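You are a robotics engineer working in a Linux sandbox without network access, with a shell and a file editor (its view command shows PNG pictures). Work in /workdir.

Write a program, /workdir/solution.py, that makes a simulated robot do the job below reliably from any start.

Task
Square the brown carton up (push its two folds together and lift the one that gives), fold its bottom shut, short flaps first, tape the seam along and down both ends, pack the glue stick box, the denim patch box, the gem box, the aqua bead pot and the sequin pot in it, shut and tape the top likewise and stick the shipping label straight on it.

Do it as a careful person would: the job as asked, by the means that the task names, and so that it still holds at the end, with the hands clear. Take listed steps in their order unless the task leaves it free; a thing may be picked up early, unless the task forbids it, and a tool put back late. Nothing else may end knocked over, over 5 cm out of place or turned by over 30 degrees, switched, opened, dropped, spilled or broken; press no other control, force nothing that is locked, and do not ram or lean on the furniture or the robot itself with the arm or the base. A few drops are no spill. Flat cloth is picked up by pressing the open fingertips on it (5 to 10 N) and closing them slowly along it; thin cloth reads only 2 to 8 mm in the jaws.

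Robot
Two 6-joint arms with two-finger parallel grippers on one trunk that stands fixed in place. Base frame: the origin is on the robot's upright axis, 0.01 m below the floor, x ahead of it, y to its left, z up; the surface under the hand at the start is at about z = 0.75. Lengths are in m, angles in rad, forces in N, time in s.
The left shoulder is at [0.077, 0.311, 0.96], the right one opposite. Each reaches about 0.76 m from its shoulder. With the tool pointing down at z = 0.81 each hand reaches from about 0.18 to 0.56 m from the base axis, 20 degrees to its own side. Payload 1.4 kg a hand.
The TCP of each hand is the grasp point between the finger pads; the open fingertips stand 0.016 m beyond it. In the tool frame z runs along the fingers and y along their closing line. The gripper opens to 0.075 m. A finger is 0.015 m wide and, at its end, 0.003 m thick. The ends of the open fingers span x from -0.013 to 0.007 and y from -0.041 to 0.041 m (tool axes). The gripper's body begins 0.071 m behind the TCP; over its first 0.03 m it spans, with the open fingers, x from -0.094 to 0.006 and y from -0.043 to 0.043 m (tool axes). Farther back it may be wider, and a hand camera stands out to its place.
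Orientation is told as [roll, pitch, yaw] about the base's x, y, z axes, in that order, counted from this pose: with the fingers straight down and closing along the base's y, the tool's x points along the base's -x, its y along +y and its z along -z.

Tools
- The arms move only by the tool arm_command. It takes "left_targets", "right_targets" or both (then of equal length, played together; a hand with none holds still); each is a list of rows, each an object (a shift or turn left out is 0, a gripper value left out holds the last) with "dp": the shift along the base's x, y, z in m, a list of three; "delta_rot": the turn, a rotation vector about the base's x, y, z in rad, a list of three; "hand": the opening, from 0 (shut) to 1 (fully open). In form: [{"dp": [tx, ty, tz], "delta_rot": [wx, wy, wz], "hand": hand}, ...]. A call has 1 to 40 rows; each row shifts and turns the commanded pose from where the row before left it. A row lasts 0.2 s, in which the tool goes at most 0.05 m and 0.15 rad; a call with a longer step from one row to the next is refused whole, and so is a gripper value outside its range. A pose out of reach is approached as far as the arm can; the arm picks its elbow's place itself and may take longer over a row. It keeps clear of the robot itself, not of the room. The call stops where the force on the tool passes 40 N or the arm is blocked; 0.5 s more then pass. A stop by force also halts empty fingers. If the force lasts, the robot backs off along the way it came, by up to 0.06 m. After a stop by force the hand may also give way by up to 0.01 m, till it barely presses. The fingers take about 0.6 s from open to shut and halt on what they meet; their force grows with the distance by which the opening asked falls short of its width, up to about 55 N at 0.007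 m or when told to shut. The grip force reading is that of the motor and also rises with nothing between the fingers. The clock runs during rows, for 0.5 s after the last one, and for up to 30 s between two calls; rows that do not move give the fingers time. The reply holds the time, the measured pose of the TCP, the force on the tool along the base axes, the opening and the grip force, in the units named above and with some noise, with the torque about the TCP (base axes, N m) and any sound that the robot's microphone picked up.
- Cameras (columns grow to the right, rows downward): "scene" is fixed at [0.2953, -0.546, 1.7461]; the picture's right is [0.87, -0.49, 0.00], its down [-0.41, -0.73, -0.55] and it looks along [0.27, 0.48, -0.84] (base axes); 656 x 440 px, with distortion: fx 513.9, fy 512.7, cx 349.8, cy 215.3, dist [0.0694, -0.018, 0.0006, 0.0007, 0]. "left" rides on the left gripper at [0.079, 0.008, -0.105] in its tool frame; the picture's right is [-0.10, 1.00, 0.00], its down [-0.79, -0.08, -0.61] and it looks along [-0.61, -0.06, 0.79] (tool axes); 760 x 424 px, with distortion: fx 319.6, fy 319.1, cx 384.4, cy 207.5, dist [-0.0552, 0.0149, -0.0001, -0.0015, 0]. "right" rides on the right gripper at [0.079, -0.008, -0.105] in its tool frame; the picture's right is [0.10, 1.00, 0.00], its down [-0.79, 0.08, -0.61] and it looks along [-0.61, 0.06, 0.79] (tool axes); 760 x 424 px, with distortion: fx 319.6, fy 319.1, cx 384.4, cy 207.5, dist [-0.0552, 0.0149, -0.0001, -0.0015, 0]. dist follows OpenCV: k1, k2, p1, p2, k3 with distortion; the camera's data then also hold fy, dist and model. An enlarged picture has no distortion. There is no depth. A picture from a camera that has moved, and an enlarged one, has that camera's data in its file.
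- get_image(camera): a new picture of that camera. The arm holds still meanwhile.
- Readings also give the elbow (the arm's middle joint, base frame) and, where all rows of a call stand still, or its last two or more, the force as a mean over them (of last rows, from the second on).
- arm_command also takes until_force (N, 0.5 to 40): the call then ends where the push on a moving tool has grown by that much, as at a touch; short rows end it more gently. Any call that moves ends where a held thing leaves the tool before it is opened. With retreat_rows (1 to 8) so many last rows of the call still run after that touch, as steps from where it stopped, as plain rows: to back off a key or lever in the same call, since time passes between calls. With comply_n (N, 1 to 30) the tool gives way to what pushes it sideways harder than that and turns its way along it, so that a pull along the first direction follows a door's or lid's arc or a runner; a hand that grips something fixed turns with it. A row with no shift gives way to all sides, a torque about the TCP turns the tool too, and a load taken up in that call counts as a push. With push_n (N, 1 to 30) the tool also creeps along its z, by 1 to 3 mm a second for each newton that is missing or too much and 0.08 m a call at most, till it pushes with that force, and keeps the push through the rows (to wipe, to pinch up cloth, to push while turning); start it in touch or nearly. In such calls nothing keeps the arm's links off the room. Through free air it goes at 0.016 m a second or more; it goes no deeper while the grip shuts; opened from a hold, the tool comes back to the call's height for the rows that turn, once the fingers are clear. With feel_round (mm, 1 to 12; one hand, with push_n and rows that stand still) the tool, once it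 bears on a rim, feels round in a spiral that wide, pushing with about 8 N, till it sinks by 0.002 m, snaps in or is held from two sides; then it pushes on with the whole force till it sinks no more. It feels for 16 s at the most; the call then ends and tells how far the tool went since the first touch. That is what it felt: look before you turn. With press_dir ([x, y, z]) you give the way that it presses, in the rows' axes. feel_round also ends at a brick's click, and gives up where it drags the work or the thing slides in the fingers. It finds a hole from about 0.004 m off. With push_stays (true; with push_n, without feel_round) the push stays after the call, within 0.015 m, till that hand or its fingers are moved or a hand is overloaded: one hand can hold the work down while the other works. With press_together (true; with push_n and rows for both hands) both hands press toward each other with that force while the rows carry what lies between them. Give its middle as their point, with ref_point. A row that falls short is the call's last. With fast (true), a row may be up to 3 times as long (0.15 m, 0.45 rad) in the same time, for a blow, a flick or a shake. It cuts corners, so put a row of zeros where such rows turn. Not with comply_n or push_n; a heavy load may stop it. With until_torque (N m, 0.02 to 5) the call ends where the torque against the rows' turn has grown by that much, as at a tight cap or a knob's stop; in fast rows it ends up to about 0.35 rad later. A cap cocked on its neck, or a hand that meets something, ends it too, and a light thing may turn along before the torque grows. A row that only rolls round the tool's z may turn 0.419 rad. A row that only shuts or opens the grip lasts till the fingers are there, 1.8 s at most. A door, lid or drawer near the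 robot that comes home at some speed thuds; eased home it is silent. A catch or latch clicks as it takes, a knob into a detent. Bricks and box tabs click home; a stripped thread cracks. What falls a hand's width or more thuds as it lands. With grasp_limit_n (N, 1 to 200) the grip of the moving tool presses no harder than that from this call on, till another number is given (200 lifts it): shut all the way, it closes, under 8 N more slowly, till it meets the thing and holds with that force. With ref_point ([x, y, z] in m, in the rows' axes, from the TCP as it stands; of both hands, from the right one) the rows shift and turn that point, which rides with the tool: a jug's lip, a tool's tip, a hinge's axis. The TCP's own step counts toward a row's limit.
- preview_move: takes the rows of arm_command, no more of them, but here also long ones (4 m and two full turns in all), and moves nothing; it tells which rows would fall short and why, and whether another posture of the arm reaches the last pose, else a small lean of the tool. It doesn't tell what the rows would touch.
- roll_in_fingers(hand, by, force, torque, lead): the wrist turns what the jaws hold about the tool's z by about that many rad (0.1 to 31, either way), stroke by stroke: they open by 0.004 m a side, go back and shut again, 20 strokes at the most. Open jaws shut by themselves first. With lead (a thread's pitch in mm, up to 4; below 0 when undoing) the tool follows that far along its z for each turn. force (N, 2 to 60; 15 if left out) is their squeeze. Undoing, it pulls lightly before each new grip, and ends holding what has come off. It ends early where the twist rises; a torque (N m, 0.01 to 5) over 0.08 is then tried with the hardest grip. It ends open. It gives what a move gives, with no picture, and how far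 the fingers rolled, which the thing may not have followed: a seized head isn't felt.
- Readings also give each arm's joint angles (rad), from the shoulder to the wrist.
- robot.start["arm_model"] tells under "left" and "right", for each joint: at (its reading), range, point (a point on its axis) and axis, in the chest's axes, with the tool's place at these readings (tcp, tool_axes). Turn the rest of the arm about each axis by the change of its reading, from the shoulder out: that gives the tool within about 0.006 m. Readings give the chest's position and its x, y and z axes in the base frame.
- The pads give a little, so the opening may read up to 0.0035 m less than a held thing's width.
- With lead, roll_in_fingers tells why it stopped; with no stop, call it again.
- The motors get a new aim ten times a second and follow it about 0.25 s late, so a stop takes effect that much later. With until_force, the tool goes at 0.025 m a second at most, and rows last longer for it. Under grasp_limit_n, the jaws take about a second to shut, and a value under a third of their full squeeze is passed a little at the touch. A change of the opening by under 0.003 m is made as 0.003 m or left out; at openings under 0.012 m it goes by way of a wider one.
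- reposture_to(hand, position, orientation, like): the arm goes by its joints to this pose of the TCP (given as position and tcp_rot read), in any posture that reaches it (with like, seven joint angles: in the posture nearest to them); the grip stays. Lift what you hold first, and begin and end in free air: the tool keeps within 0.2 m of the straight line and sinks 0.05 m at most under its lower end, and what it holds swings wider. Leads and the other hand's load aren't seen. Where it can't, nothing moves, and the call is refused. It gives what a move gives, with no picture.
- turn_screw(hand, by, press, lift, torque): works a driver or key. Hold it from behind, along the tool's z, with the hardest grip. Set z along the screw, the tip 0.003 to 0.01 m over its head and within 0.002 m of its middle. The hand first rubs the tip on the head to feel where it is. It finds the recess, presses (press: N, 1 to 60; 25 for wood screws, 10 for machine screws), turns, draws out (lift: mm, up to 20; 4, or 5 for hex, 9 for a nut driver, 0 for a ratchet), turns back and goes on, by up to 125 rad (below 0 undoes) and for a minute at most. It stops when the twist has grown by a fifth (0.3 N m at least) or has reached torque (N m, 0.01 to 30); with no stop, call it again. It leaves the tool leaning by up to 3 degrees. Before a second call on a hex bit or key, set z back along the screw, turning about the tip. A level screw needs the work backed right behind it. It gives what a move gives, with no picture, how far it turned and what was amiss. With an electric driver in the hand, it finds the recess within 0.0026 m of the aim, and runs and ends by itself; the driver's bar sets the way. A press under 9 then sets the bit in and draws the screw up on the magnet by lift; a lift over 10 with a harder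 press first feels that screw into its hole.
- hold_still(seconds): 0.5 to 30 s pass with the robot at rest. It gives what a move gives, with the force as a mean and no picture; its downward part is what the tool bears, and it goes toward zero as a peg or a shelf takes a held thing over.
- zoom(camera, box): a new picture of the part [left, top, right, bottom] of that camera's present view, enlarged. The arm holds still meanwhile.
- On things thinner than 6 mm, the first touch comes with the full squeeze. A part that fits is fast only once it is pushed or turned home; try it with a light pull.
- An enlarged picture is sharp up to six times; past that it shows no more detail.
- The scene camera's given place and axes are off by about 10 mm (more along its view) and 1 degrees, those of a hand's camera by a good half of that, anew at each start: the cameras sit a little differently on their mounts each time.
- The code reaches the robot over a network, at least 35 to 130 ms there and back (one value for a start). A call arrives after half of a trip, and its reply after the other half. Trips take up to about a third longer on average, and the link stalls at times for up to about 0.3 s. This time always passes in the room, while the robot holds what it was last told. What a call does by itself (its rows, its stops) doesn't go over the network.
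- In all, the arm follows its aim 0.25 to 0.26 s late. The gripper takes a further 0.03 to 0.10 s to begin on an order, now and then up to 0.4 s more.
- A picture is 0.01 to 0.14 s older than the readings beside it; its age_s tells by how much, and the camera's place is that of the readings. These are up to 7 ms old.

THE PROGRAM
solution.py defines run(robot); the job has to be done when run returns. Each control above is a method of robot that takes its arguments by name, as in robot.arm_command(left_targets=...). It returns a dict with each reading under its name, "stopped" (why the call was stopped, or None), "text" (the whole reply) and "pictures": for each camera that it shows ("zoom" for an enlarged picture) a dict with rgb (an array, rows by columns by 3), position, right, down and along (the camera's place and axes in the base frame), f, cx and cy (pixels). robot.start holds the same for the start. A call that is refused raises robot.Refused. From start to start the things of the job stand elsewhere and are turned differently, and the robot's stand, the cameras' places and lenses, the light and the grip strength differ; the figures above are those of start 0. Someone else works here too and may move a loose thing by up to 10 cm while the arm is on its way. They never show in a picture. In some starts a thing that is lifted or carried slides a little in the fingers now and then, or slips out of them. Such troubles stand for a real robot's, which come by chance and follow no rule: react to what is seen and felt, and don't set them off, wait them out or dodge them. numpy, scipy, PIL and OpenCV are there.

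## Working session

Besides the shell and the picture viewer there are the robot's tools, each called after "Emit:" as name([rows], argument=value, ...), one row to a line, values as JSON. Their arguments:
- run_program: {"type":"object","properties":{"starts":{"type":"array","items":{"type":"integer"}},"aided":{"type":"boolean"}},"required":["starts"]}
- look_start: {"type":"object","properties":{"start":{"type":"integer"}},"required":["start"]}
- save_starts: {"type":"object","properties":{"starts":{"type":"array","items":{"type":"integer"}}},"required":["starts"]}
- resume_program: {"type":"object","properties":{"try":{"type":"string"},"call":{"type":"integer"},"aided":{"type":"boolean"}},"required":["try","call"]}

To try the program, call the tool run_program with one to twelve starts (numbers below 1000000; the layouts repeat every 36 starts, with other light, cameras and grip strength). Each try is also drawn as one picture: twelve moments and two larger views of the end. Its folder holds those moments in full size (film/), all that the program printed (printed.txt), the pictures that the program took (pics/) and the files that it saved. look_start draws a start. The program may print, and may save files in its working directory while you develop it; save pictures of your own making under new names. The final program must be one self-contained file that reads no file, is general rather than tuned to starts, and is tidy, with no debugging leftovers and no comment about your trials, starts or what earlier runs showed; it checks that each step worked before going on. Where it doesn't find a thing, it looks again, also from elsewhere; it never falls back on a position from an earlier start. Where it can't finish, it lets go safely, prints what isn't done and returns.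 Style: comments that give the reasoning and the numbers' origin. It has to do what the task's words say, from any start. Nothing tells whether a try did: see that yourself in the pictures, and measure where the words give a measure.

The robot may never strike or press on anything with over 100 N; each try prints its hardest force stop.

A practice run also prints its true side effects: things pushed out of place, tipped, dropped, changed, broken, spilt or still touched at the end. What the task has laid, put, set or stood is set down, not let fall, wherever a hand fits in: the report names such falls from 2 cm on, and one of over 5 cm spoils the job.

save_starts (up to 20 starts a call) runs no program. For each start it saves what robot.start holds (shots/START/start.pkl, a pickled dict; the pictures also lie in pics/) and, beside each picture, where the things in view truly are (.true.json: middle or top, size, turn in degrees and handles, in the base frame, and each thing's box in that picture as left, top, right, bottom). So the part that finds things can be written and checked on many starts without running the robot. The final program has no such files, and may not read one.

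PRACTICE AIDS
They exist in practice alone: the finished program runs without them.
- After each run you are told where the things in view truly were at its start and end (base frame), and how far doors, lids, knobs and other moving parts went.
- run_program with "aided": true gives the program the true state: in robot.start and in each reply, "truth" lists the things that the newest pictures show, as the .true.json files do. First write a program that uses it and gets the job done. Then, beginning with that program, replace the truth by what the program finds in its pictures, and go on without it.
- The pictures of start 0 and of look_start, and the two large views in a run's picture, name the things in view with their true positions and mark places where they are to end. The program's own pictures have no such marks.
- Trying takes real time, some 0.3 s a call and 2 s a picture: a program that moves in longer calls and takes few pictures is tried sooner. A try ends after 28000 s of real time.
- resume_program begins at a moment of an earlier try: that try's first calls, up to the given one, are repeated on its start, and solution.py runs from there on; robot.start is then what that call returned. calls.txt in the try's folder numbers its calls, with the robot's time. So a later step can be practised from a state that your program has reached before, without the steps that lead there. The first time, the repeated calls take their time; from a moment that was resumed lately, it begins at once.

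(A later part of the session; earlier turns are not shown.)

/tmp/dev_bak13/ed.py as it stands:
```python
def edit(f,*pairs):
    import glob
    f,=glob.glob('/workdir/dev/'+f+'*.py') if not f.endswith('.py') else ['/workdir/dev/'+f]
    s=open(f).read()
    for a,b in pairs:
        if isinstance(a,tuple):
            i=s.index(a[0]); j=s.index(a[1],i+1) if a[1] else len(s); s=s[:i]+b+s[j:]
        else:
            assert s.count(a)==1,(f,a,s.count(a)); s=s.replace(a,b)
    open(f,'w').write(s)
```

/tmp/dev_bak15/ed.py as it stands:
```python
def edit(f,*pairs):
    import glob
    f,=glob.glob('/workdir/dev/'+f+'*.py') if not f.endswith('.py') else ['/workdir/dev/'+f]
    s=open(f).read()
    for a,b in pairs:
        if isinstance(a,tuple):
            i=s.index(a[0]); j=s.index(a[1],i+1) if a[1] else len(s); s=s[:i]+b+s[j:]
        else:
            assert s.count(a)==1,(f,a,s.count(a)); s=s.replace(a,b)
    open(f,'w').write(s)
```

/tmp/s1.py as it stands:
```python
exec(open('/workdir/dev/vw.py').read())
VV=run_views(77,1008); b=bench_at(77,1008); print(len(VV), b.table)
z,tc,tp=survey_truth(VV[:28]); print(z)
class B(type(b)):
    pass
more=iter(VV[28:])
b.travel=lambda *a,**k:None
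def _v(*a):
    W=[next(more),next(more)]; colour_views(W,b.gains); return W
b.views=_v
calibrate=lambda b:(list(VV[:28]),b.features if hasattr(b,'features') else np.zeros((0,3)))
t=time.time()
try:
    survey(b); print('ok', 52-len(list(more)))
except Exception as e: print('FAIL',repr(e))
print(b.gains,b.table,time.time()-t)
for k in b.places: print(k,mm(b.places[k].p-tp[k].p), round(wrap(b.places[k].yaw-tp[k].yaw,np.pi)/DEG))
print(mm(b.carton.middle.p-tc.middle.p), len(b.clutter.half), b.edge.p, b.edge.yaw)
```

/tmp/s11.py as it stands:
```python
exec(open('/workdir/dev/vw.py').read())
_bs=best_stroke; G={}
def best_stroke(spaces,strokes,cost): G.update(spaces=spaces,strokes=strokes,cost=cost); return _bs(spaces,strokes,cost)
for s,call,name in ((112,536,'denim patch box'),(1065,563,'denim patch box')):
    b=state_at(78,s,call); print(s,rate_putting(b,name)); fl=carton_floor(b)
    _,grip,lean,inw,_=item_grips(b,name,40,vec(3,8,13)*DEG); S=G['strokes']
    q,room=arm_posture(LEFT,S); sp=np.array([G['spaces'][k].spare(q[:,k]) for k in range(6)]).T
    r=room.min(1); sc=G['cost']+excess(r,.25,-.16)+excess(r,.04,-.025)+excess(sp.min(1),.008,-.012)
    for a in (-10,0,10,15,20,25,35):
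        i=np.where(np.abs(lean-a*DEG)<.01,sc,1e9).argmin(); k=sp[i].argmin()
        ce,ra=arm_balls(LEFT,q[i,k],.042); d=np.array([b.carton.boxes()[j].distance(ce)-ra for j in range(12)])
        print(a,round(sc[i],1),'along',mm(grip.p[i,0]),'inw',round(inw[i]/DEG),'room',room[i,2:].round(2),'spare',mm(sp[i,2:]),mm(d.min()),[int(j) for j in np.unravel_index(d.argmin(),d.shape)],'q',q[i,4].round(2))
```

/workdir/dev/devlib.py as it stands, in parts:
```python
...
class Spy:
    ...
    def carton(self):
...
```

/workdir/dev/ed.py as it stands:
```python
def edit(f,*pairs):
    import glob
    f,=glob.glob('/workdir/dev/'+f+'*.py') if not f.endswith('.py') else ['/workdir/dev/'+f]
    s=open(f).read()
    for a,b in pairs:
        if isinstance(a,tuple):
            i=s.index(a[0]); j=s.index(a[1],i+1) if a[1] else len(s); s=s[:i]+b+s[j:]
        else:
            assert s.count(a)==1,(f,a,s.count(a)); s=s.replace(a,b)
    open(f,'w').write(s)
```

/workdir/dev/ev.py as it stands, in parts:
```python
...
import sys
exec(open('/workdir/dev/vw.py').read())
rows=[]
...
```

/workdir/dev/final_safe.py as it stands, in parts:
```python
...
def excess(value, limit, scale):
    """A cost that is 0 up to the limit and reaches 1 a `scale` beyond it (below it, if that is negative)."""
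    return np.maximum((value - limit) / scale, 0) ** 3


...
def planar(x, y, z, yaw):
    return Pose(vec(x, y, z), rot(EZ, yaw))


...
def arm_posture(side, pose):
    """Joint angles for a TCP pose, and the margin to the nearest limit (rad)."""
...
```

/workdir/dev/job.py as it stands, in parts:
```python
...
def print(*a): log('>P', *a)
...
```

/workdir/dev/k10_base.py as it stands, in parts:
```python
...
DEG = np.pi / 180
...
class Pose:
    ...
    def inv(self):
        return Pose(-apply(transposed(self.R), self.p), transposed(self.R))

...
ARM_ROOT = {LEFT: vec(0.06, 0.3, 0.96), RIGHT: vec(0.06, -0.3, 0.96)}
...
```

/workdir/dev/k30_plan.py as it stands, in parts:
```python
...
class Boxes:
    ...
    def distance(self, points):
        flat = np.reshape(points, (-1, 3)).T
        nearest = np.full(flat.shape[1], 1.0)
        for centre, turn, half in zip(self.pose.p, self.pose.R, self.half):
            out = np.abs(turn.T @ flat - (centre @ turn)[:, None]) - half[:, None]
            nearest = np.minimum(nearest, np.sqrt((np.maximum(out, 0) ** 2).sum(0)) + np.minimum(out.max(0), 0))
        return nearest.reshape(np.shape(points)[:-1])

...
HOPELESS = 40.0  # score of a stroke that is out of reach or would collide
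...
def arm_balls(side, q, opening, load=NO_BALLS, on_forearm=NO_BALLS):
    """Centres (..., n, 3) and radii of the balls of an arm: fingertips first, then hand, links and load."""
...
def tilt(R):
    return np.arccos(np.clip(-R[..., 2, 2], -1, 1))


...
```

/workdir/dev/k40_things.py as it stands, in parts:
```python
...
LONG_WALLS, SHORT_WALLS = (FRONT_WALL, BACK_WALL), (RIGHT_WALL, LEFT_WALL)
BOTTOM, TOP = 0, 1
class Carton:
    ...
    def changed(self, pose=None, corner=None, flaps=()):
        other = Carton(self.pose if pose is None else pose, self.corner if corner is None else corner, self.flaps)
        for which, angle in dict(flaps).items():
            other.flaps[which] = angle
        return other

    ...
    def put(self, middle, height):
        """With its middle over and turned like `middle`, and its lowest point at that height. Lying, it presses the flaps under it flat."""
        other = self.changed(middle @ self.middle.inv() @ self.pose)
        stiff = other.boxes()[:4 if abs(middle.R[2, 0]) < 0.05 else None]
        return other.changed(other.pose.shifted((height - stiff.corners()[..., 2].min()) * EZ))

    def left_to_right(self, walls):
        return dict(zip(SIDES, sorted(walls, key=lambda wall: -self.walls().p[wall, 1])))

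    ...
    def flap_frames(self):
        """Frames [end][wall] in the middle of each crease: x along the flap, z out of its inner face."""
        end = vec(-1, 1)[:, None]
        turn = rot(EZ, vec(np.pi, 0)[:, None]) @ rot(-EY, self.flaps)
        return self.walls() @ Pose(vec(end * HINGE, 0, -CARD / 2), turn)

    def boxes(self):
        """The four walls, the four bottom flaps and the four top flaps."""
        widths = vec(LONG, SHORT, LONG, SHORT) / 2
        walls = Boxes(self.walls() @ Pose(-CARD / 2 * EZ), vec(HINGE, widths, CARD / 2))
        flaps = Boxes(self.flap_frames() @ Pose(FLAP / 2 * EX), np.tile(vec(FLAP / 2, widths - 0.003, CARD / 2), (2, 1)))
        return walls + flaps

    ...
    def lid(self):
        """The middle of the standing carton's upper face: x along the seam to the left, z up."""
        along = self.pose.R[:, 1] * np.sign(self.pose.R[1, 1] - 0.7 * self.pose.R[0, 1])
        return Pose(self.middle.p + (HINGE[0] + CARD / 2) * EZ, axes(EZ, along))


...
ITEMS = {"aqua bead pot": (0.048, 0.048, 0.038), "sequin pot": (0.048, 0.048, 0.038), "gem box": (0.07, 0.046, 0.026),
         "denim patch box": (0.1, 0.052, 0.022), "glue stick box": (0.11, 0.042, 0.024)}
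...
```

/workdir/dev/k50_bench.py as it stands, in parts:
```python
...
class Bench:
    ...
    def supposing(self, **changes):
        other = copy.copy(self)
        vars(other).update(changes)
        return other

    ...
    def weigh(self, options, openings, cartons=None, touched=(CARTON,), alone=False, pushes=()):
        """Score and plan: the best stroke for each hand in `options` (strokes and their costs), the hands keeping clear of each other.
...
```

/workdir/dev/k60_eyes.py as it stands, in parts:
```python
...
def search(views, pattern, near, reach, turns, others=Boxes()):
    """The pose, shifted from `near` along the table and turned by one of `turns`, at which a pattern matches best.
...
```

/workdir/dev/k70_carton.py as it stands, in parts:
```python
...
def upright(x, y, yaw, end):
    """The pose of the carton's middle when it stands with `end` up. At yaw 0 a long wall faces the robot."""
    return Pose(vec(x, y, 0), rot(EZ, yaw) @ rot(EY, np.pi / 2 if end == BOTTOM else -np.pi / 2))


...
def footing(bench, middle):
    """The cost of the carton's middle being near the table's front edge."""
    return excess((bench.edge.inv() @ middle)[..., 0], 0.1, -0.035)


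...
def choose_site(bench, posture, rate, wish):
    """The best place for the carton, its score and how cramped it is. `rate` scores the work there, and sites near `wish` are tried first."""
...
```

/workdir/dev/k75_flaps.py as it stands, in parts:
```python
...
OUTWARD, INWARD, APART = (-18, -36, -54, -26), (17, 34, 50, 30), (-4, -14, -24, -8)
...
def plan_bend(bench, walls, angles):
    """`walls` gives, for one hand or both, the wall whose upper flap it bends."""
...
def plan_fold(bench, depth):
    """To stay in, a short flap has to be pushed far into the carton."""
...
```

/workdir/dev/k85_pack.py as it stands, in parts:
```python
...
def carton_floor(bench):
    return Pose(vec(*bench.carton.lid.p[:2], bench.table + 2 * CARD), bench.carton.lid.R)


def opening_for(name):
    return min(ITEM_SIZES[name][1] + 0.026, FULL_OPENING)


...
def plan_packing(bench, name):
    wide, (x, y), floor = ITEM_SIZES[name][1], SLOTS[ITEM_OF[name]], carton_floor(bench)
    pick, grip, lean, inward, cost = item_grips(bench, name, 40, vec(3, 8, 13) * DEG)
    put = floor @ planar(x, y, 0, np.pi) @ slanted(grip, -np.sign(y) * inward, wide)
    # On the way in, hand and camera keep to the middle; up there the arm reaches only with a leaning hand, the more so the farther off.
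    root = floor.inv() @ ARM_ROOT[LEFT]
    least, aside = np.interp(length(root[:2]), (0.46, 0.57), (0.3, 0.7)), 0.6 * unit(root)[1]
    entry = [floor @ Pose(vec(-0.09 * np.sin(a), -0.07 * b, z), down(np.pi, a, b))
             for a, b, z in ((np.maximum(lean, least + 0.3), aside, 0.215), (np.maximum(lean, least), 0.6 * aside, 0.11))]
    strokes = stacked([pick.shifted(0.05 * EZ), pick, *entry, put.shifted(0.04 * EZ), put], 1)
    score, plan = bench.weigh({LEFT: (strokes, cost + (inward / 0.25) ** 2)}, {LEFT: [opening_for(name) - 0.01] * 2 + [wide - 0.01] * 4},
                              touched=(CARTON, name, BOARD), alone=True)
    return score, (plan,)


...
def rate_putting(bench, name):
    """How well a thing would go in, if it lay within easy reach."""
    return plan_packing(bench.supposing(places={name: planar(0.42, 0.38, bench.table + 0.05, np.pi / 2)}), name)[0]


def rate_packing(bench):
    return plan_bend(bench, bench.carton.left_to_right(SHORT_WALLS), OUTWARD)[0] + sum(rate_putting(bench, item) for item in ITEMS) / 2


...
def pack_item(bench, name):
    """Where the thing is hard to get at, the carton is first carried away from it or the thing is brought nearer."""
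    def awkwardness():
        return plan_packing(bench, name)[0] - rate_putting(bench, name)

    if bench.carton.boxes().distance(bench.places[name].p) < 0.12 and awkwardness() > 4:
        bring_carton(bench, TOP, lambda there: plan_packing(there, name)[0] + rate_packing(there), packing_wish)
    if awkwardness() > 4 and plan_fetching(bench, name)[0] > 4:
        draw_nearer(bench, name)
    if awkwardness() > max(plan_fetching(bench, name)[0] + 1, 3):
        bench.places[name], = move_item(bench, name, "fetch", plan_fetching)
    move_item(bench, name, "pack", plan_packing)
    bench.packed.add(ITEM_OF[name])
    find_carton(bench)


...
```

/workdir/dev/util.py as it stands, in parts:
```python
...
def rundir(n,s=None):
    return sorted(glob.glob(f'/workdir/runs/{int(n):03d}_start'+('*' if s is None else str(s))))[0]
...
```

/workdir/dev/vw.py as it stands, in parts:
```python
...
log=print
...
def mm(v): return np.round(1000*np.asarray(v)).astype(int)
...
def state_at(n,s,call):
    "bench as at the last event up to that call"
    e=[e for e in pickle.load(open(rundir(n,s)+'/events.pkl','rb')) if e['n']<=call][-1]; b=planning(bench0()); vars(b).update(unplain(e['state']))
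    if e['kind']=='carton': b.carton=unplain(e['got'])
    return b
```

```bash
cd /workdir && grep -n "pack the denim" -B1 runs/078_start1013/log.txt | cut -c1-100; sed -i "s/^for s,call,name in .*/for s,call,name in eval(sys.argv[1]):/; s/print(s,rate_putting(b,name))/print(s,rate_putting(b,name),(b.carton.flaps[1]\/DEG).round(),b.carton.corner\/DEG,mm(b.carton.lid.p[2]-b.table))/; s/for a in (-10,0,10,15,20,25,35)/for a in (0,15,25,35,40)/" /tmp/s11.py; c=$(grep "pack the denim" -B1 runs/078_start1013/log.txt | grep -o '#[0-9]*' | head -1 | tr -d '#'); python3 /tmp/s11.py "((1013,$c,'denim patch box'),(112,536,'denim patch box'))"
```

```text
477-> #468 C (0.426,-0.001,38) up1 c88 90,90,90,94 -1,-25,1,-25 | moved d[-3 -4  0] r0 c-0 f4@3 | se
478:- pack the denim patch box 1.0
1013 0.6667890349411963 [ -2. -26.  20. -26.] 88.23984714220775 105
0 1.7 along 36 inw 8 room [0.82 0.73 0.42 0.53] spare [20  6  7 -2] 6 [4, 1] q [ 0.68  1.05  0.94  1.12  1.71 -0.23]
15 8.2 along -36 inw 3 room [0.82 0.73 1.04 1.17] spare [ 20   6 -15 -14] -7 [11, 32] q [ 0.58  0.56  1.83  0.5   1.54 -0.33]
25 7.5 along -12 inw 3 room [0.82 0.84 1.13 1.1 ] spare [ 20   6 -15 -13] -6 [11, 32] q [ 0.57  0.52  1.92  0.27  1.48 -0.32]
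35 7.7 along -12 inw 3 room [0.82 1.05 0.93 0.9 ] spare [ 20   6 -15 -14] -8 [11, 33] q [ 0.54  0.44  2.12 -0.01  1.41 -0.33]
40 10.0 along 36 inw 8 room [0.88 1.14 1.03 1.  ] spare [ 21   6 -16 -14] -8 [11, 32] q [ 0.61  0.53  2.03 -0.12  1.48 -0.32]
112 5.79194324361572 [  0. -22.  -1. -26.] 88.39321014568354 105
0 10.8 along -36 inw 3 room [0.74 0.58 0.54 0.65] spare [ 16  14 -18 -18] -6 [9, 31] q [0.77 0.92 1.23 1.   1.62 0.05]
15 8.6 along -12 inw 3 room [0.74 0.58 0.92 1.03] spare [ 16  14 -14 -16] -8 [9, 32] q [0.78 0.76 1.5  0.62 1.63 0.03]
25 7.4 along -12 inw 3 room [0.74 0.58 1.22 1.26] spare [ 16  14 -10 -15] -8 [9, 33] q [0.78 0.63 1.76 0.31 1.64 0.02]
35 5.8 along 12 inw 3 room [0.74 0.74 1.19 1.17] spare [ 16  14 -13 -12] -4 [9, 32] q [0.78 0.62 1.86 0.05 1.64 0.01]
40 7.9 along 24 inw 3 room [0.74 0.86 1.15 1.13] spare [ 16  14 -15 -11] -6 [9, 32] q [ 0.78  0.62  1.91 -0.08  1.64  0.  ]
```

```bash
cd /workdir && cat > /tmp/s12.py <<'E'
exec(open('/workdir/dev/vw.py').read())
for s,call in ((112,438),(1012,520),(1065,438)):
    b=state_at(78,s,call); w=b.carton.left_to_right(SHORT_WALLS)
    for a in (0,-25,-32,-38,-45):
        t=b.supposing(carton=b.carton.changed(flaps={(TOP,SHORT_WALLS):a*DEG}))
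        print(s,a,[round(float(rate_putting(t,k)),1) for k in ITEMS],[round(float(plan_packing(t,k)[0]),1) for k in ITEMS],'bend',round(plan_bend(b,w,(*np.linspace(0,a-29,4)[1:],a))[0],1),'fold',round(plan_fold(t,125*DEG)[0],1))
E
python3 /tmp/s12.py; sed -n '/^def plan_fold/,/^def plan_tuck/p' dev/k75_flaps.py | head -36
```

```text
112 0 [7.0, 3.5, 2.1, 2.9, 3.4] [7.0, 3.5, 2.1, 3.3, 40.0] bend 0.2 fold 1.4
112 -25 [1.1, 1.2, 0.5, 6.3, 7.2] [1.1, 1.2, 0.8, 6.5, 40.0] bend 0.4 fold 1.2
112 -32 [0.8, 1.1, 0.5, 4.6, 5.4] [0.8, 1.1, 0.8, 4.9, 40.0] bend 0.7 fold 2.3
112 -38 [0.6, 1.1, 0.5, 4.6, 4.2] [0.6, 1.1, 0.8, 4.9, 40.0] bend 1.0 fold 2.7
112 -45 [0.6, 1.1, 0.5, 2.5, 3.3] [0.6, 1.1, 0.8, 2.8, 40.0] bend 3.4 fold 1.9
1012 0 [6.8, 3.6, 2.1, 3.1, 3.5] [6.8, 3.6, 2.1, 3.4, 40.0] bend 0.1 fold 1.6
1012 -25 [1.1, 0.6, 0.5, 6.2, 3.0] [1.1, 0.6, 0.6, 6.5, 40.0] bend 0.4 fold 2.1
1012 -32 [0.8, 0.6, 0.5, 3.6, 2.8] [0.8, 0.6, 0.6, 3.9, 40.0] bend 0.8 fold 2.4
1012 -38 [0.6, 0.6, 0.5, 2.1, 2.5] [0.6, 0.6, 0.6, 2.4, 40.0] bend 1.1 fold 2.6
1012 -45 [0.6, 0.6, 0.5, 1.3, 1.5] [0.6, 0.6, 0.6, 1.5, 40.0] bend 3.5 fold 1.9
1065 0 [5.5, 5.2, 2.1, 2.9, 3.3] [5.5, 5.2, 2.1, 2.9, 4.8] bend 0.1 fold 0.4
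1065 -25 [1.7, 2.6, 0.7, 6.6, 5.9] [1.7, 3.1, 0.8, 6.6, 6.2] bend 0.1 fold 0.6
1065 -32 [1.3, 2.5, 0.7, 4.3, 4.7] [1.3, 2.8, 0.7, 4.3, 4.9] bend 0.1 fold 0.6
1065 -38 [1.1, 2.5, 0.7, 5.8, 3.7] [1.1, 3.0, 0.7, 5.8, 4.0] bend 0.1 fold 1.5
1065 -45 [1.0, 2.5, 0.7, 3.4, 3.0] [1.0, 4.3, 0.7, 3.4, 3.3] bend 0.1 fold 1.6
def plan_fold(bench, depth):
    """To stay in, a short flap has to be pushed far into the carton."""
    carton, end = bench.carton.sheared(np.pi / 2), bench.carton.up
    angles = np.linspace(carton.flaps[end, SHORT_WALLS], depth, 7)
    states = [carton.changed(flaps={(end, SHORT_WALLS): pair}) for pair in (angles[0] - 22 * DEG, *angles)]
    frames = {side: stacked([state.flap_frames()[end, wall] for state in states]) for side, wall in carton.left_to_right(SHORT_WALLS).items()}
    boxes = [state.boxes() for state in states[1:2] + states[1:]]
    pushes = {side: vec(0, 0, 2, 3, 4, 4.5, 5, 6)[:, None] * frames[side].R[..., 2] for side in SIDES}  # the crease yields at 4.8 N
    score, plan = bench.weigh({side: flap_pushes(frames[side]) for side in SIDES}, dict.fromkeys(SIDES, 0), boxes, pushes=pushes)
    return score, (plan, pushes, carton.changed(flaps={(end, SHORT_WALLS): 85 * DEG}))


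def fold_pair(bench, depth):
    """Fold both short flaps at once, so that the two pushes cancel and the carton stays where it is."""
    arms = bench.arms
    plan, pushes, folded = approach(bench, CARTON, "fold the short flaps", lambda: [plan_fold(bench, depth)], 0)
    before = bench.carton
    for k in range(1, len(plan[LEFT])):
        arms.move(step_of(plan, k), speed=0.06, push=step_of(pushes, k))
        if k > 1 and sum((arms.aim[side].p - arms.pose(side).p) @ unit(pushes[side][k]) for side in SIDES) > 0.035:
            break  # a long flap is in their way
    else:
        bench.carton = folded
        bench.wait(30)
    arms.move({side: plan[side][k:0:-1] for side in SIDES}, speed=0.1, push=dict.fromkeys(SIDES, ZERO))
    find_carton(bench, before)


def near_and_far(carton):
    return sorted(LONG_WALLS, key=lambda wall: -carton.walls().p[wall] @ carton.lid.R[:, 1])


def shutting(carton, wall, side, count, bracing):
    """The carton's states as a hand shuts a long flap and presses it down, that hand's ways, and both hands' pushes.

    The other hand has hold of the carton, bears down on it with the force `bracing` and pushes back.
```

```bash
cd /workdir && python3 - <<'E'
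exec(open('/workdir/dev/ed.py').read())
edit('k85',("""    score, plan = bench.weigh({LEFT: (strokes, cost + (inward / 0.25) ** 2)}, {LEFT: [opening_for(name) - 0.01] * 2 + [wide - 0.01] * 4},
""","""    # The camera has to stay on the inner side of the short flap, or else its bracket would shove the carton along.
    flap = bench.carton.flap_frames()[TOP, bench.carton.left_to_right(SHORT_WALLS)[LEFT]]
    cost = cost + (inward / 0.25) ** 2 + excess((flap.inv() @ put @ bench.mounts[LEFT]).p[:, 2], 0.01, -0.01)
    score, plan = bench.weigh({LEFT: (strokes, cost)}, {LEFT: [opening_for(name) - 0.01] * 2 + [wide - 0.01] * 4},
"""))
E
cat > /tmp/s12.py <<'E'
exec(open('/workdir/dev/vw.py').read())
for s,call in ((112,438),(1012,520),(1065,438)):
    b=state_at(78,s,call); w=b.carton.left_to_right(SHORT_WALLS)
    for a in (-25,-32,-38):
        t=b.supposing(carton=b.carton.changed(flaps={(TOP,SHORT_WALLS):a*DEG})); o=[]
        for k in list(ITEMS)[3:]:
            u=t.supposing(places={k: planar(0.42, 0.38, b.table + 0.05, np.pi / 2)}); sc,(pl,)=plan_packing(u,k); P=pl[LEFT][4:]; q,room=arm_posture(LEFT,P)
            ce,ra=arm_balls(LEFT,q,.042); d=t.carton.boxes().distance(ce)-ra
            o.append((round(float(sc),1),round(tilt(P.R)[1]/DEG),room.round(2).tolist(),mm(d[:,6:].min(1)).tolist()))
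        print(s,a,o)
E
python3 /tmp/s12.py; grep -n "rate_packing" dev/k*.py | cut -c1-80; cat dev/S
```

```text
112 -25 [(9.7, 6, [0.08, 0.19], [6, -4]), (7.4, 15, [0.23, 0.31], [2, -2])]
112 -32 [(6.4, 6, [0.08, 0.19], [6, 0]), (5.4, 13, [0.14, 0.23], [8, 1])]
112 -38 [(4.6, 6, [0.08, 0.19], [6, 3]), (4.2, 13, [0.14, 0.23], [8, 3])]
1012 -25 [(6.9, 3, [0.13, 0.21], [6, -2]), (3.0, 16, [0.11, 0.21], [14, 11])]
1012 -32 [(3.6, 3, [0.13, 0.21], [6, 3]), (2.8, 16, [0.11, 0.21], [14, 13])]
1012 -38 [(2.1, 3, [0.13, 0.21], [6, 6]), (2.5, 9, [0.19, 0.27], [9, 5])]
1065 -25 [(23.9, 13, [0.06, 0.19], [3, -14]), (5.9, 15, [0.24, 0.34], [1, 0])]
1065 -32 [(14.4, 13, [0.06, 0.19], [13, -8]), (4.7, 10, [0.1, 0.23], [1, 2])]
1065 -38 [(9.2, 13, [0.06, 0.19], [16, -3]), (3.7, 10, [0.1, 0.23], [1, 2])]
dev/k85_pack.py:76:def rate_packing(bench):
dev/k85_pack.py:126:        bring_carton(bench, TOP, lambda there: plan_packing(
dev/k85_pack.py:175:        bring_carton(bench, TOP, rate_packing, packing_wish)
#!/bin/bash
# S first,last layouts...   (two processes)
export OMP_NUM_THREADS=1 OPENBLAS_NUM_THREADS=1; r=$1; shift
echo "$@" | tr ' ' '\n' | xargs -P2 -n1 python3 /workdir/dev/sim.py $r 2>&1 | tee /tmp/sim.txt | sort -n -s
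```

```bash
cd /workdir && cat > /tmp/s13.py <<'E'
exec(open('/workdir/dev/vw.py').read())
import re
for rs in sys.argv[1:]:
    n,s=rs.split(':'); s=int(s); call=int(re.search(r'> STEP 7 #(\d+)',open(rundir(n,s)+'/log.txt').read()).group(1))
    b=state_at(n,s,call)
    for a in (-25,-36):
        def rp(t): return plan_bend(t, t.carton.left_to_right(SHORT_WALLS), (*np.linspace(0,a-29,4)[1:],a))[0] + sum(rate_putting(t.supposing(carton=t.carton.changed(flaps={(TOP,SHORT_WALLS):a*DEG})), item) for item in ITEMS) / 2
        try: site,sc,cr=choose_site(b,upright(0,0,0,TOP),rp,packing_wish)
        except Failed: print(s,a,'none'); continue
        t=b.supposing(carton=b.carton.put(site,b.table).changed(flaps={(TOP,SHORT_WALLS):a*DEG}))
        print(s,a,mm(site.p[:2]),round(t.carton.lid.yaw/DEG-90),round(sc,1),'cramped',round(cr,1),'foot',round(float(footing(b,site.p)),1),[round(float(rate_putting(t,k)),1) for k in ITEMS],[round(float(plan_packing(t,k)[0]),1) for k in ITEMS],mm(carton_floor(t).inv()@ARM_ROOT[LEFT])[:2],'edge',mm(b.edge.p[0]),flush=True)
E
python3 /tmp/s13.py 078:112 078:1012 078:1008 >/tmp/o1 & python3 /tmp/s13.py 078:1065 078:1014 078:1013 > /tmp/o2; wait; cat /tmp/o1 /tmp/o2;  sed -n '/^def crowding/,/^def flap_grips/p' dev/k70_carton.py
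```

```text
112 -25 [420 -80] 48 10.4 cramped 0.2 foot 1.8 [1.2, 1.1, 0.5, 9.7, 7.5] [1.2, 1.1, 0.8, 10.0, 40.0] [522 -42] edge 365
112 -36 [420 -80] 48 6.7 cramped 0.2 foot 1.8 [0.7, 1.0, 0.5, 5.2, 4.6] [0.7, 1.0, 0.8, 5.5, 40.0] [522 -42] edge 365
1012 -25 [420 -80] 48 10.2 cramped 0.2 foot 1.8 [1.2, 1.2, 0.5, 9.4, 7.4] [1.2, 1.2, 0.6, 9.6, 40.0] [522 -42] edge 365
1012 -36 [420 -80] 48 6.6 cramped 0.2 foot 1.8 [0.7, 1.1, 0.5, 4.8, 4.4] [0.7, 1.1, 0.6, 5.1, 40.0] [522 -42] edge 365
1008 -25 [400 -40] 63 2.4 cramped 0.0 foot 0.0 [1.1, 0.4, 0.5, 0.7, 0.6] [1.1, 2.7, 1.0, 0.7, 0.6] [ 457 -149] edge 315
1008 -36 [400 -40] 63 3.7 cramped 0.0 foot 0.0 [1.0, 0.4, 0.5, 0.5, 0.5] [1.0, 2.5, 0.9, 0.5, 0.5] [ 457 -149] edge 315
1065 -25 [ 360 -100] 63 3.2 cramped 0.0 foot 0.0 [1.1, 0.2, 0.7, 1.8, 1.3] [1.1, 0.2, 1.0, 1.8, 1.6] [ 449 -220] edge 255
1065 -36 [ 380 -100] 13 3.1 cramped 0.3 foot 0.0 [1.0, 0.9, 0.5, 2.5, 1.2] [1.0, 2.7, 0.6, 2.5, 1.4] [462 222] edge 255
1014 -25 [420 -40] 8 2.3 cramped 0.0 foot 0.0 [1.6, 0.7, 0.5, 1.3, 0.4] [1.6, 0.8, 0.8, 1.3, 1.5] [387 309] edge 295
1014 -36 [420 -60] 23 2.3 cramped 0.0 foot 0.0 [0.7, 0.5, 0.5, 1.9, 0.7] [0.7, 0.7, 0.8, 1.9, 2.3] [472 191] edge 295
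1013 -25 [420   0] 38 1.6 cramped 0.0 foot 0.0 [1.1, 0.2, 0.5, 0.7, 0.5] [1.1, 0.2, 0.7, 0.7, 0.8] [458  99] edge 315
1013 -36 [420   0] 38 1.5 cramped 0.0 foot 0.0 [0.7, 0.2, 0.5, 0.5, 0.2] [0.7, 0.2, 0.6, 0.5, 0.5] [458  99] edge 315
def crowding(bench, points, gap):
    """The cost of the carton, given by points all over it, having less than `gap` to the other things."""
    return excess((bench.clutter + bench.things(bench.places)).distance(points).min(-1), gap, -gap / 2)


def footing(bench, middle):
    """The cost of the carton's middle being near the table's front edge."""
    return excess((bench.edge.inv() @ middle)[..., 0], 0.1, -0.035)


def flap_grips(width):
```

```bash
cd /workdir && python3 - <<'E'
exec(open('/workdir/dev/ed.py').read())
edit('k85',("""    return plan_bend(bench, bench.carton.left_to_right(SHORT_WALLS), OUTWARD)[0] + sum(rate_putting(bench, item) for item in ITEMS) / 2
""","""    score, (_, bent) = plan_bend(bench, bench.carton.left_to_right(SHORT_WALLS), OUTWARD)
    return score + sum(rate_putting(bench.supposing(carton=bent), item) for item in ITEMS) / 2
"""),
("< 0.12 and awkwardness() > 4:","< 0.12 and awkwardness() > 4 or rate_putting(bench, name) > HOPELESS / 2:"))
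E
time dev/S 0,7 $(seq 0 35) > /tmp/S.txt; cut -c1-150 /tmp/S.txt | grep -i "pack\|turn the\|fail\|GAVE\|while" | head -50; wc -l /tmp/S.txt
```

```text
Still running in the background as job /tmp/bash_jobs.1000/4dd4b1d19769 (pid 26854).
```

```bash
cd /workdir && grep -n "^>P While sticking" -B9 runs/078_start131/log.txt | cut -d- -f2- | sed -E 's/  +/ /g; s/\[ /[/g; s/ r\[[-0-9 ]*\]//g' | cut -c1-170; sed -n '/^def stick_label/,$p' dev/k90_label.py
```

```text
#1039 arm_ t=2003.0 | L[0.267 0.461 1.02 ] e[-3 1 0] F[5 1 3] w0.0
#1040 arm_ t=2007.2 | L[0.483 -0.021 0.895] e[0 0 -3] F[-13 9 -2] w0.0 C[0.406, -0.121, 0.795] y144 t90 bb=90 bt=89 ft=90 lt=90 rb=90 rt=90 W=89.3
#1041 arm_ t=2008.5 | L[0.481 -0.019 0.868] e[-2 2 -7] F[10 -4 1] w0.0
#1042 arm_ t=2010.1 | L[0.477 -0.017 0.857] e[-6 3 4] F[6 -3 15] w0.0
#1043 arm_ t=2011.8 | L[0.462 -0.008 0.872] e[-2 -1 -3] F[12 -8 1] w0.0
#1044 arm_ t=2013.5 | L[0.456 -0.008 0.859] e[-8 -1 6] F[4 -2 15] w0.0
#1045 arm_ t=2015.2 | L[0.441 0.005 0.873] e[-3 -2 -2] F[10 -7 1] w0.0
#1046 arm_ t=2016.8 | L[0.437 0.005 0.862] e[-7 -2 9] F[1 0 15] w0.0
#1047 arm_ t=2017.6 | R[0.397 0.005 0.866] e[6 -4 14] F[0 0 1] w12.0 C[0.407, -0.121, 0.795] y144 t90 bb=90 bt=89 ft=90 lt=90 rb=90 rt=90 W=89.3 !! stopped in row 2 (left
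1086:>P While sticking the label on: a move was cut short (stopped in row 2 (left hand): the force on the tool passed its limit at 40 N (the readings are from after the s
def stick_label(bench):
    arms = bench.arms
    goal = label_on_lid(bench) if bench.label_grip is None else None
    if goal is None:
        goal = lay_label(bench)
    bench.rest(RIGHT)
    for opening in (0.016, 0.054):
        row = bench.choose("press the label on", {LEFT: dabs(goal, np.linspace(0.046, -0.046, 5), opening)}, {LEFT: opening})[LEFT]
        bench.travel({LEFT: row[0]}, {LEFT: opening})
        dab(bench, row)
        arms.move({LEFT: row[-1]}, speed=0.06, push={LEFT: ZERO})
    place = label_on_lid(bench)
    require(place is not None, "the label is not on the carton")
    require(abs(wrap(place.yaw - bench.carton.lid.yaw, np.pi)) < 7 * DEG, "the label is not straight")
```

```bash
cd /workdir && sed -n '1,/^def stick_label/p' dev/k90_label.py | tail -n +6; dev/Q 78 131 1036 1038 | cut -c1-120;  grep "^#1047" runs/078_start131/log.txt | cut -d'!' -f3- | cut -c1-400
```

```text
LABEL_OPENING, LABEL_GRIP, LABEL_PRESS = 0.025, 25.0, 6.0
LABEL_BITE = 0.014  # so far the jaws reach over the 0.024 that stand out from the feeder
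LABEL_PITCH = 15 * DEG  # level fingers would bring the wrist onto the table
LABEL_HANG = LABEL_LONG - LABEL_BITE
HANGING_LABEL = Boxes.spanning((-0.04, 0.05, -0.035, 0.035, -0.004, 0.004)).at(Pose(-0.02 * EZ, rot(EY, 25 * DEG)))
# The label droops from the jaws. It lands on its far edge, and the jaws come down round that edge by these angles.
LAYING = vec(45, 32, 20, 10, 4) * DEG


def laying_stroke(goal, tips):
    """The fingertips' poses `tips` on the label, led to where the label lies at `goal`, and then drawn off it."""
    arc = vec(LABEL_HANG * (1 - 0.99 * np.cos(LAYING)), 0, 0.99 * LABEL_HANG * np.sin(LAYING))
    off = np.r_[np.zeros(len(arc)), 1][:, None] * (0.008 * EZ - 0.03 * tips.R[..., None, :, 2])
    return goal @ Pose(tips.p[..., None, :] + np.vstack([arc, arc[-1]]) + off, (rot(EY, 20 * DEG) @ tips.R)[..., None, :, :]) @ Pose(-TIP)


def label_places(bench):
    """Lengthwise on a long flap, clear of the seam."""
    return bench.carton.lid @ planar(*grid((0, -0.035, 0.035), (-0.044, 0.044), [0], (0, np.pi)))


def plan_taking_label(bench):
    """The best scored plan for taking the label in a grip with which it can also be laid."""
    slant, face = grid(np.arange(-50, 51, 5) * DEG, (-1, 1))
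    corner = 0.003 * np.abs(np.sin(slant))  # at a slant, one corner of the tips goes ahead
    tips = Pose(vec(LABEL_BITE - LABEL_LONG / 2 - corner, -0.022 * np.sin(slant), 0), rot(EZ, slant) @ axes(EX, face[:, None] * EY))
    pitched = Pose(tips.p, rot(EY, LABEL_PITCH) @ tips.R)[:, None].shifted([(-0.04, 0, 0.004), ZERO, (-0.015, 0, 0.075)])
    taking, plans = bench.places[FEEDER] @ LABEL_ON_FEEDER @ pitched @ Pose(-TIP), []
    for goal in label_places(bench):
        laying = laying_stroke(goal, tips)
        strokes = Pose(np.hstack([taking.p, laying.p]), np.hstack([taking.R, laying.R]))
        plans.append(bench.weigh({RIGHT: (strokes, 2 * slant**2)}, {RIGHT: 0.012}, touched=(CARTON, FEEDER), alone=True))
    return min(plans, key=lambda scored: scored[0])


def dabs(goal, places, opening):
    """Ways for the left hand to come down, go over and onto each of the places along the label and rise again, and their costs."""
    tips = goal @ vec(np.pad(np.repeat(places, 2), 1, "edge"), 0, np.r_[0.045, np.tile((0.022, 0), len(places)), 0.045])
    crosswise = ATTITUDES[:, 2, 1] ** 2 + (ATTITUDES[..., 1] @ goal.R[:, 0]) ** 2
    return Pose(tips, ATTITUDES[:, None]) @ Pose(-TIP), tilt(ATTITUDES) ** 2 + (opening > 0) * 100 * crosswise


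def plan_laying(bench, goal):
    bench, stroke = bench.supposing(load=dict.fromkeys(SIDES, NO_BALLS)), laying_stroke(goal, bench.label_grip)
    score, plan = bench.weigh({RIGHT: (stroke[None], 20 * abs((bench.carton.lid.inv() @ goal).p[0]))}, {RIGHT: 0.012}, alone=True)
    if score >= HOPELESS:
        return score, None
    more, hold = bench.weigh({RIGHT: (stroke[None, [-2] * 6 + [-1] * 2], 0), LEFT: dabs(goal, (0.042, 0.018, -0.006), 0)},
                             {RIGHT: 0.012, LEFT: 0}, pushes={LEFT: -LABEL_PRESS * EZ})
    return score + more, (plan, goal, hold[LEFT])


def grip_on_label(bench, hand):
    tips = (bench.places[FEEDER] @ LABEL_ON_FEEDER).inv() @ hand @ Pose(TIP)
    return Pose(tips.p * (1, 1, 0), rot(-EY, LABEL_PITCH) @ tips.R)


def rate_labelling(bench):
    score, plan = plan_taking_label(bench)
    holding = bench.supposing(label_grip=grip_on_label(bench, plan[RIGHT][1]))
    return score + min(plan_laying(holding, goal)[0] for goal in label_places(bench))


def labelling_wish(x, y, yaw):
    """The hand comes in low from the right, where the feeder stands."""
    return ((x - 0.47) / 0.06) ** 2 + ((y - 0.05) / 0.06) ** 2 + ((yaw - 35) / 30) ** 2


def measure_feeder(bench):
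    """The feeder's place, height included, as the label on it shows it from three sides."""
    for may_have_moved in (True, False):
        label = bench.places[FEEDER] @ LABEL_ON_FEEDER
        views = sum((bench.look(label.p, {RIGHT: label.R @ eye}, 0.24) for eye in ((-0.7, 0.7, 1), (-0.7, -0.7, 1), (-1, 0, 0.5))), [])
        place, quality = fit_place(views, LOOKS[FEEDER][0], bench.places[FEEDER], *LOOKS[FEEDER][1:3], height=0.004)
        if quality > GOOD_FIT:
            return place
        require(may_have_moved, "the label can't be made out on its feeder")
        if not locate(bench, [FEEDER], views, label.p, 0.15):
            find(bench, FEEDER, label.p)


def take_label(bench):
    """Pinch the label off its feeder."""
    arms, label = bench.arms, bench.places[FEEDER] @ LABEL_ON_FEEDER
    stroke = bench.decide("take the label", [plan_taking_label(bench)])[RIGHT]
    bench.travel({RIGHT: stroke[0]}, {RIGHT: LABEL_OPENING})
    arms.move({RIGHT: stroke[0].toward(stroke[1], 0.5)}, speed=0.04)
    arms.settle(RIGHT)
    # Jaws that don't shut fully have caught the feeder's lip as well, so the label is nearer than it looked.
    for nearer in np.outer((0, -0.006, -0.012), label.R[:, 0]):
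        arms.move({RIGHT: stroke[1].shifted(nearer)}, speed=0.03)
        arms.settle(RIGHT, tries=2)
        arms.jaws({RIGHT: 0}, grasp_limit_n=LABEL_GRIP)
        if arms.opening(RIGHT) < 0.002:
            break
        arms.jaws({RIGHT: LABEL_OPENING})
    else:
        raise Failed("the jaws catch on the feeder")
    grip = grip_on_label(bench, arms.pose(RIGHT).shifted(-nearer))
    arms.move({RIGHT: stroke[2].shifted(nearer)}, speed=0.04)
    # In the jaws the label is edge-on to the camera and too thin to feel, but the feeder shows whether it is gone.
    view, = bench.views(RIGHT)
    require((sample(view.colours, view.project(label @ patch(0.05, 0.055, 0)), HIDDEN) & PALE > 0).mean() < 0.3, "the label stayed on its feeder")
    bench.label_grip, bench.load[RIGHT] = grip, HANGING_LABEL.at(stroke[1].inv() @ label).balls()


def dab(bench, stroke):
    """Press spot by spot, since rubbing would drag the carton along. The last press stays."""
    for k in range(1, len(stroke) - 1, 2):
        bench.arms.move({LEFT: stroke[max(k - 2, 1):k + 1:2]}, speed=0.06, push={LEFT: ZERO})
        bench.arms.move({LEFT: stroke[k + 1]}, speed=0.03, push={LEFT: -LABEL_PRESS * EZ})


def lay_label(bench):
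    """Bring the label from its feeder onto the lid. Returns its pose there."""
    arms = bench.arms
    if bench.label_grip is None:
        bench.rest(LEFT)
        bench.places[FEEDER] = measure_feeder(bench)
        if rate_labelling(bench) > 6:
            bring_carton(bench, None, rate_labelling, labelling_wish)
            bench.rest(LEFT)
            bench.places[FEEDER] = measure_feeder(bench)
        take_label(bench)
    plan, goal, hold = approach(bench, CARTON, "stick the label on", lambda: [plan_laying(bench, goal) for goal in label_places(bench)], 0)
    stroke = plan[RIGHT]
    arms.settle(RIGHT)
    bench.label_grip, bench.load[RIGHT] = None, NO_BALLS
    arms.move({RIGHT: stroke[1:-1]}, speed=0.03)
    bench.travel({LEFT: hold[0]}, {LEFT: 0})
    dab(bench, hold)
    # The glue clings to the lower finger, which is drawn out from under the label while that is held.
    arms.move({RIGHT: stroke[-2].shifted(0.004 * EZ)}, {RIGHT: 0.012}, speed=0.01)
    arms.move({RIGHT: stroke[-1]}, speed=0.02)
    arms.move({LEFT: hold[-1]}, speed=0.06, push={LEFT: ZERO})
    return goal


def label_on_lid(bench):
    """Look at the carton for the label's pose; None if it isn't there."""
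    views = find_carton(bench)
    place, quality = max((fit_place(views, convex(LABEL_CORNERS), goal, PALE, CARDBOARD) for goal in label_places(bench)[::2]), key=lambda fit: fit[1])
    return place if quality > 0.3 else None


def stick_label(bench):
#1037 | R[.413 -.007 .909] e[-1 1 -1] F[2 2 2] w.1
#1038 | R[.395 .007 .858] e[4 -3 11] F[-1 -6 10] w.1 C[.406, -.121, .795] y144 bt=89 ft=90 rt=90
 stopped in row 2 (left hand): the force on the tool passed its limit at 40 N (the readings are from after the stop); the commanded pose is now the measured one
```

```bash
cd /workdir && wc -l /tmp/S.txt; cut -c1-200 /tmp/S.txt | head -8; grep -ci "fail\|while" /tmp/S.txt
```

```text
36 /tmp/S.txt
0 park-tape-gun:0.0 take-tape-gun:0.1 | squar-up:1.9 | carry:1.0 carry:0.3 bend-flap:0.2 bend-flap:0.3 fold-short-flaps:0.5 (0.44,-0.08,28)| carry:0.4 fold-long-flap:0.4 shut-long-flap:0.1 shut-long-f
1 park-tape-gun:0.0 take-tape-gun:0.4 | push-flat:2.1 squar-up:2.1 | slide:2.4 carry:2.0 carry:0.3 bend-flap:0.4 bend-flap:0.3 fold-short-flaps:2.3 (0.44,-0.04,33)| carry:0.4 fold-long-flap:0.3 shut-l
2 park-tape-gun:0.0 take-tape-gun:0.1 | squar-up:1.8 | carry:1.6 carry:0.3 bend-flap:0.3 bend-flap:0.2 fold-short-flaps:0.5 (0.44,-0.08,28)| carry:0.4 fold-long-flap:0.3 shut-long-flap:0.1 shut-long-f
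3 park-tape-gun:0.0 take-tape-gun:0.1 | squar-up:1.3 | carry:1.9 carry:0.2 bend-flap:0.3 bend-flap:0.2 fold-short-flaps:2.3 (0.44,-0.10,33)| fold-long-flap:0.4 shut-long-flap:0.1 shut-long-flap:0.3 (0
4 park-tape-gun:0.0 take-tape-gun:0.1 | squar-up:2.0 | carry:1.4 carry:0.3 bend-flap:0.2 bend-flap:0.3 fold-short-flaps:0.5 (0.46,-0.12,23)| carry:0.7 fold-long-flap:0.4 shut-long-flap:0.1 shut-long-f
5 park-tape-gun:0.0 take-tape-gun:0.1 | squar-up:2.3 | carry:1.2 carry:0.3 bend-flap:0.2 bend-flap:0.3 fold-short-flaps:0.5 (0.44,-0.08,28)| carry:0.4 fold-long-flap:0.3 shut-long-flap:0.1 shut-long-f
6 park-tape-gun:0.0 take-tape-gun:0.1 | squar-up:1.4 | carry:1.3 carry:0.3 bend-flap:0.2 bend-flap:0.3 fold-short-flaps:0.5 (0.44,-0.10,23)| carry:0.5 fold-long-flap:0.4 shut-long-flap:0.1 shut-long-f
7 park-tape-gun:0.0 take-tape-gun:0.1 | push-flat:5.0! squar-up:2.5 | slide:1.2 carry:0.9 carry:0.3 bend-flap:0.2 bend-flap:0.2 fold-short-flaps:0.5 (0.44,-0.08,28)| carry:0.4 fold-long-flap:0.3 shut-
0
```

```bash
cd /workdir && python3 - <<'E'
import re
for l in open('/tmp/S.txt'):
    t=l[l.index('turn-'):] if 'turn-' in l else 'NO '+l[-80:]
    print(l.split()[0],t.count('pack-'),t.count('carry'),*[x[:9]+x[x.index(':'):] for x in re.findall(r'[\w-]+:[\d.]+',t) if float(x.split(':')[1])>3.2],t[:80] if t.startswith('NO') else '',end='| ')
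E
```

```text
0 5 1 | 1 5 1 | 2 5 1 | 3 5 1 | 4 5 1 pack-deni:13.8 pack-glue:6.8 | 5 5 1 | 6 5 1 | 7 5 1 | 8 5 1 | 9 5 1 | 10 5 1 | 11 5 1 | 12 5 1 | 13 5 1 | 14 5 1 | 15 5 1 | 16 5 1 | 17 5 1 | 18 5 1 | 19 5 1 | 20 5 1 | 21 5 1 | 22 5 1 | 23 5 1 reach-glu:6.5 | 24 5 1 | 25 5 1 | 26 5 1 | 27 5 1 | 28 5 1 | 29 5 1 pack-deni:3.5 reach-glu:5.2 | 30 5 1 | 31 5 1 | 32 5 1 | 33 5 1 | 34 5 1 | 35 5 1 | 
```

```bash
cd /workdir && dev/J "LAST=12; SUBST=False" 0 && python3 dev/dry.py 2 2>&1 | tail -2 | cut -c1-100; python3 /tmp/s1.py | head -3 | tail -1
```

```text
> GAVE UP 0
dry calls 1001 worst margin (np.float64(0.006), 104, 'right', array([ 0.246, -0.055,  1.148]))
ok 28
```

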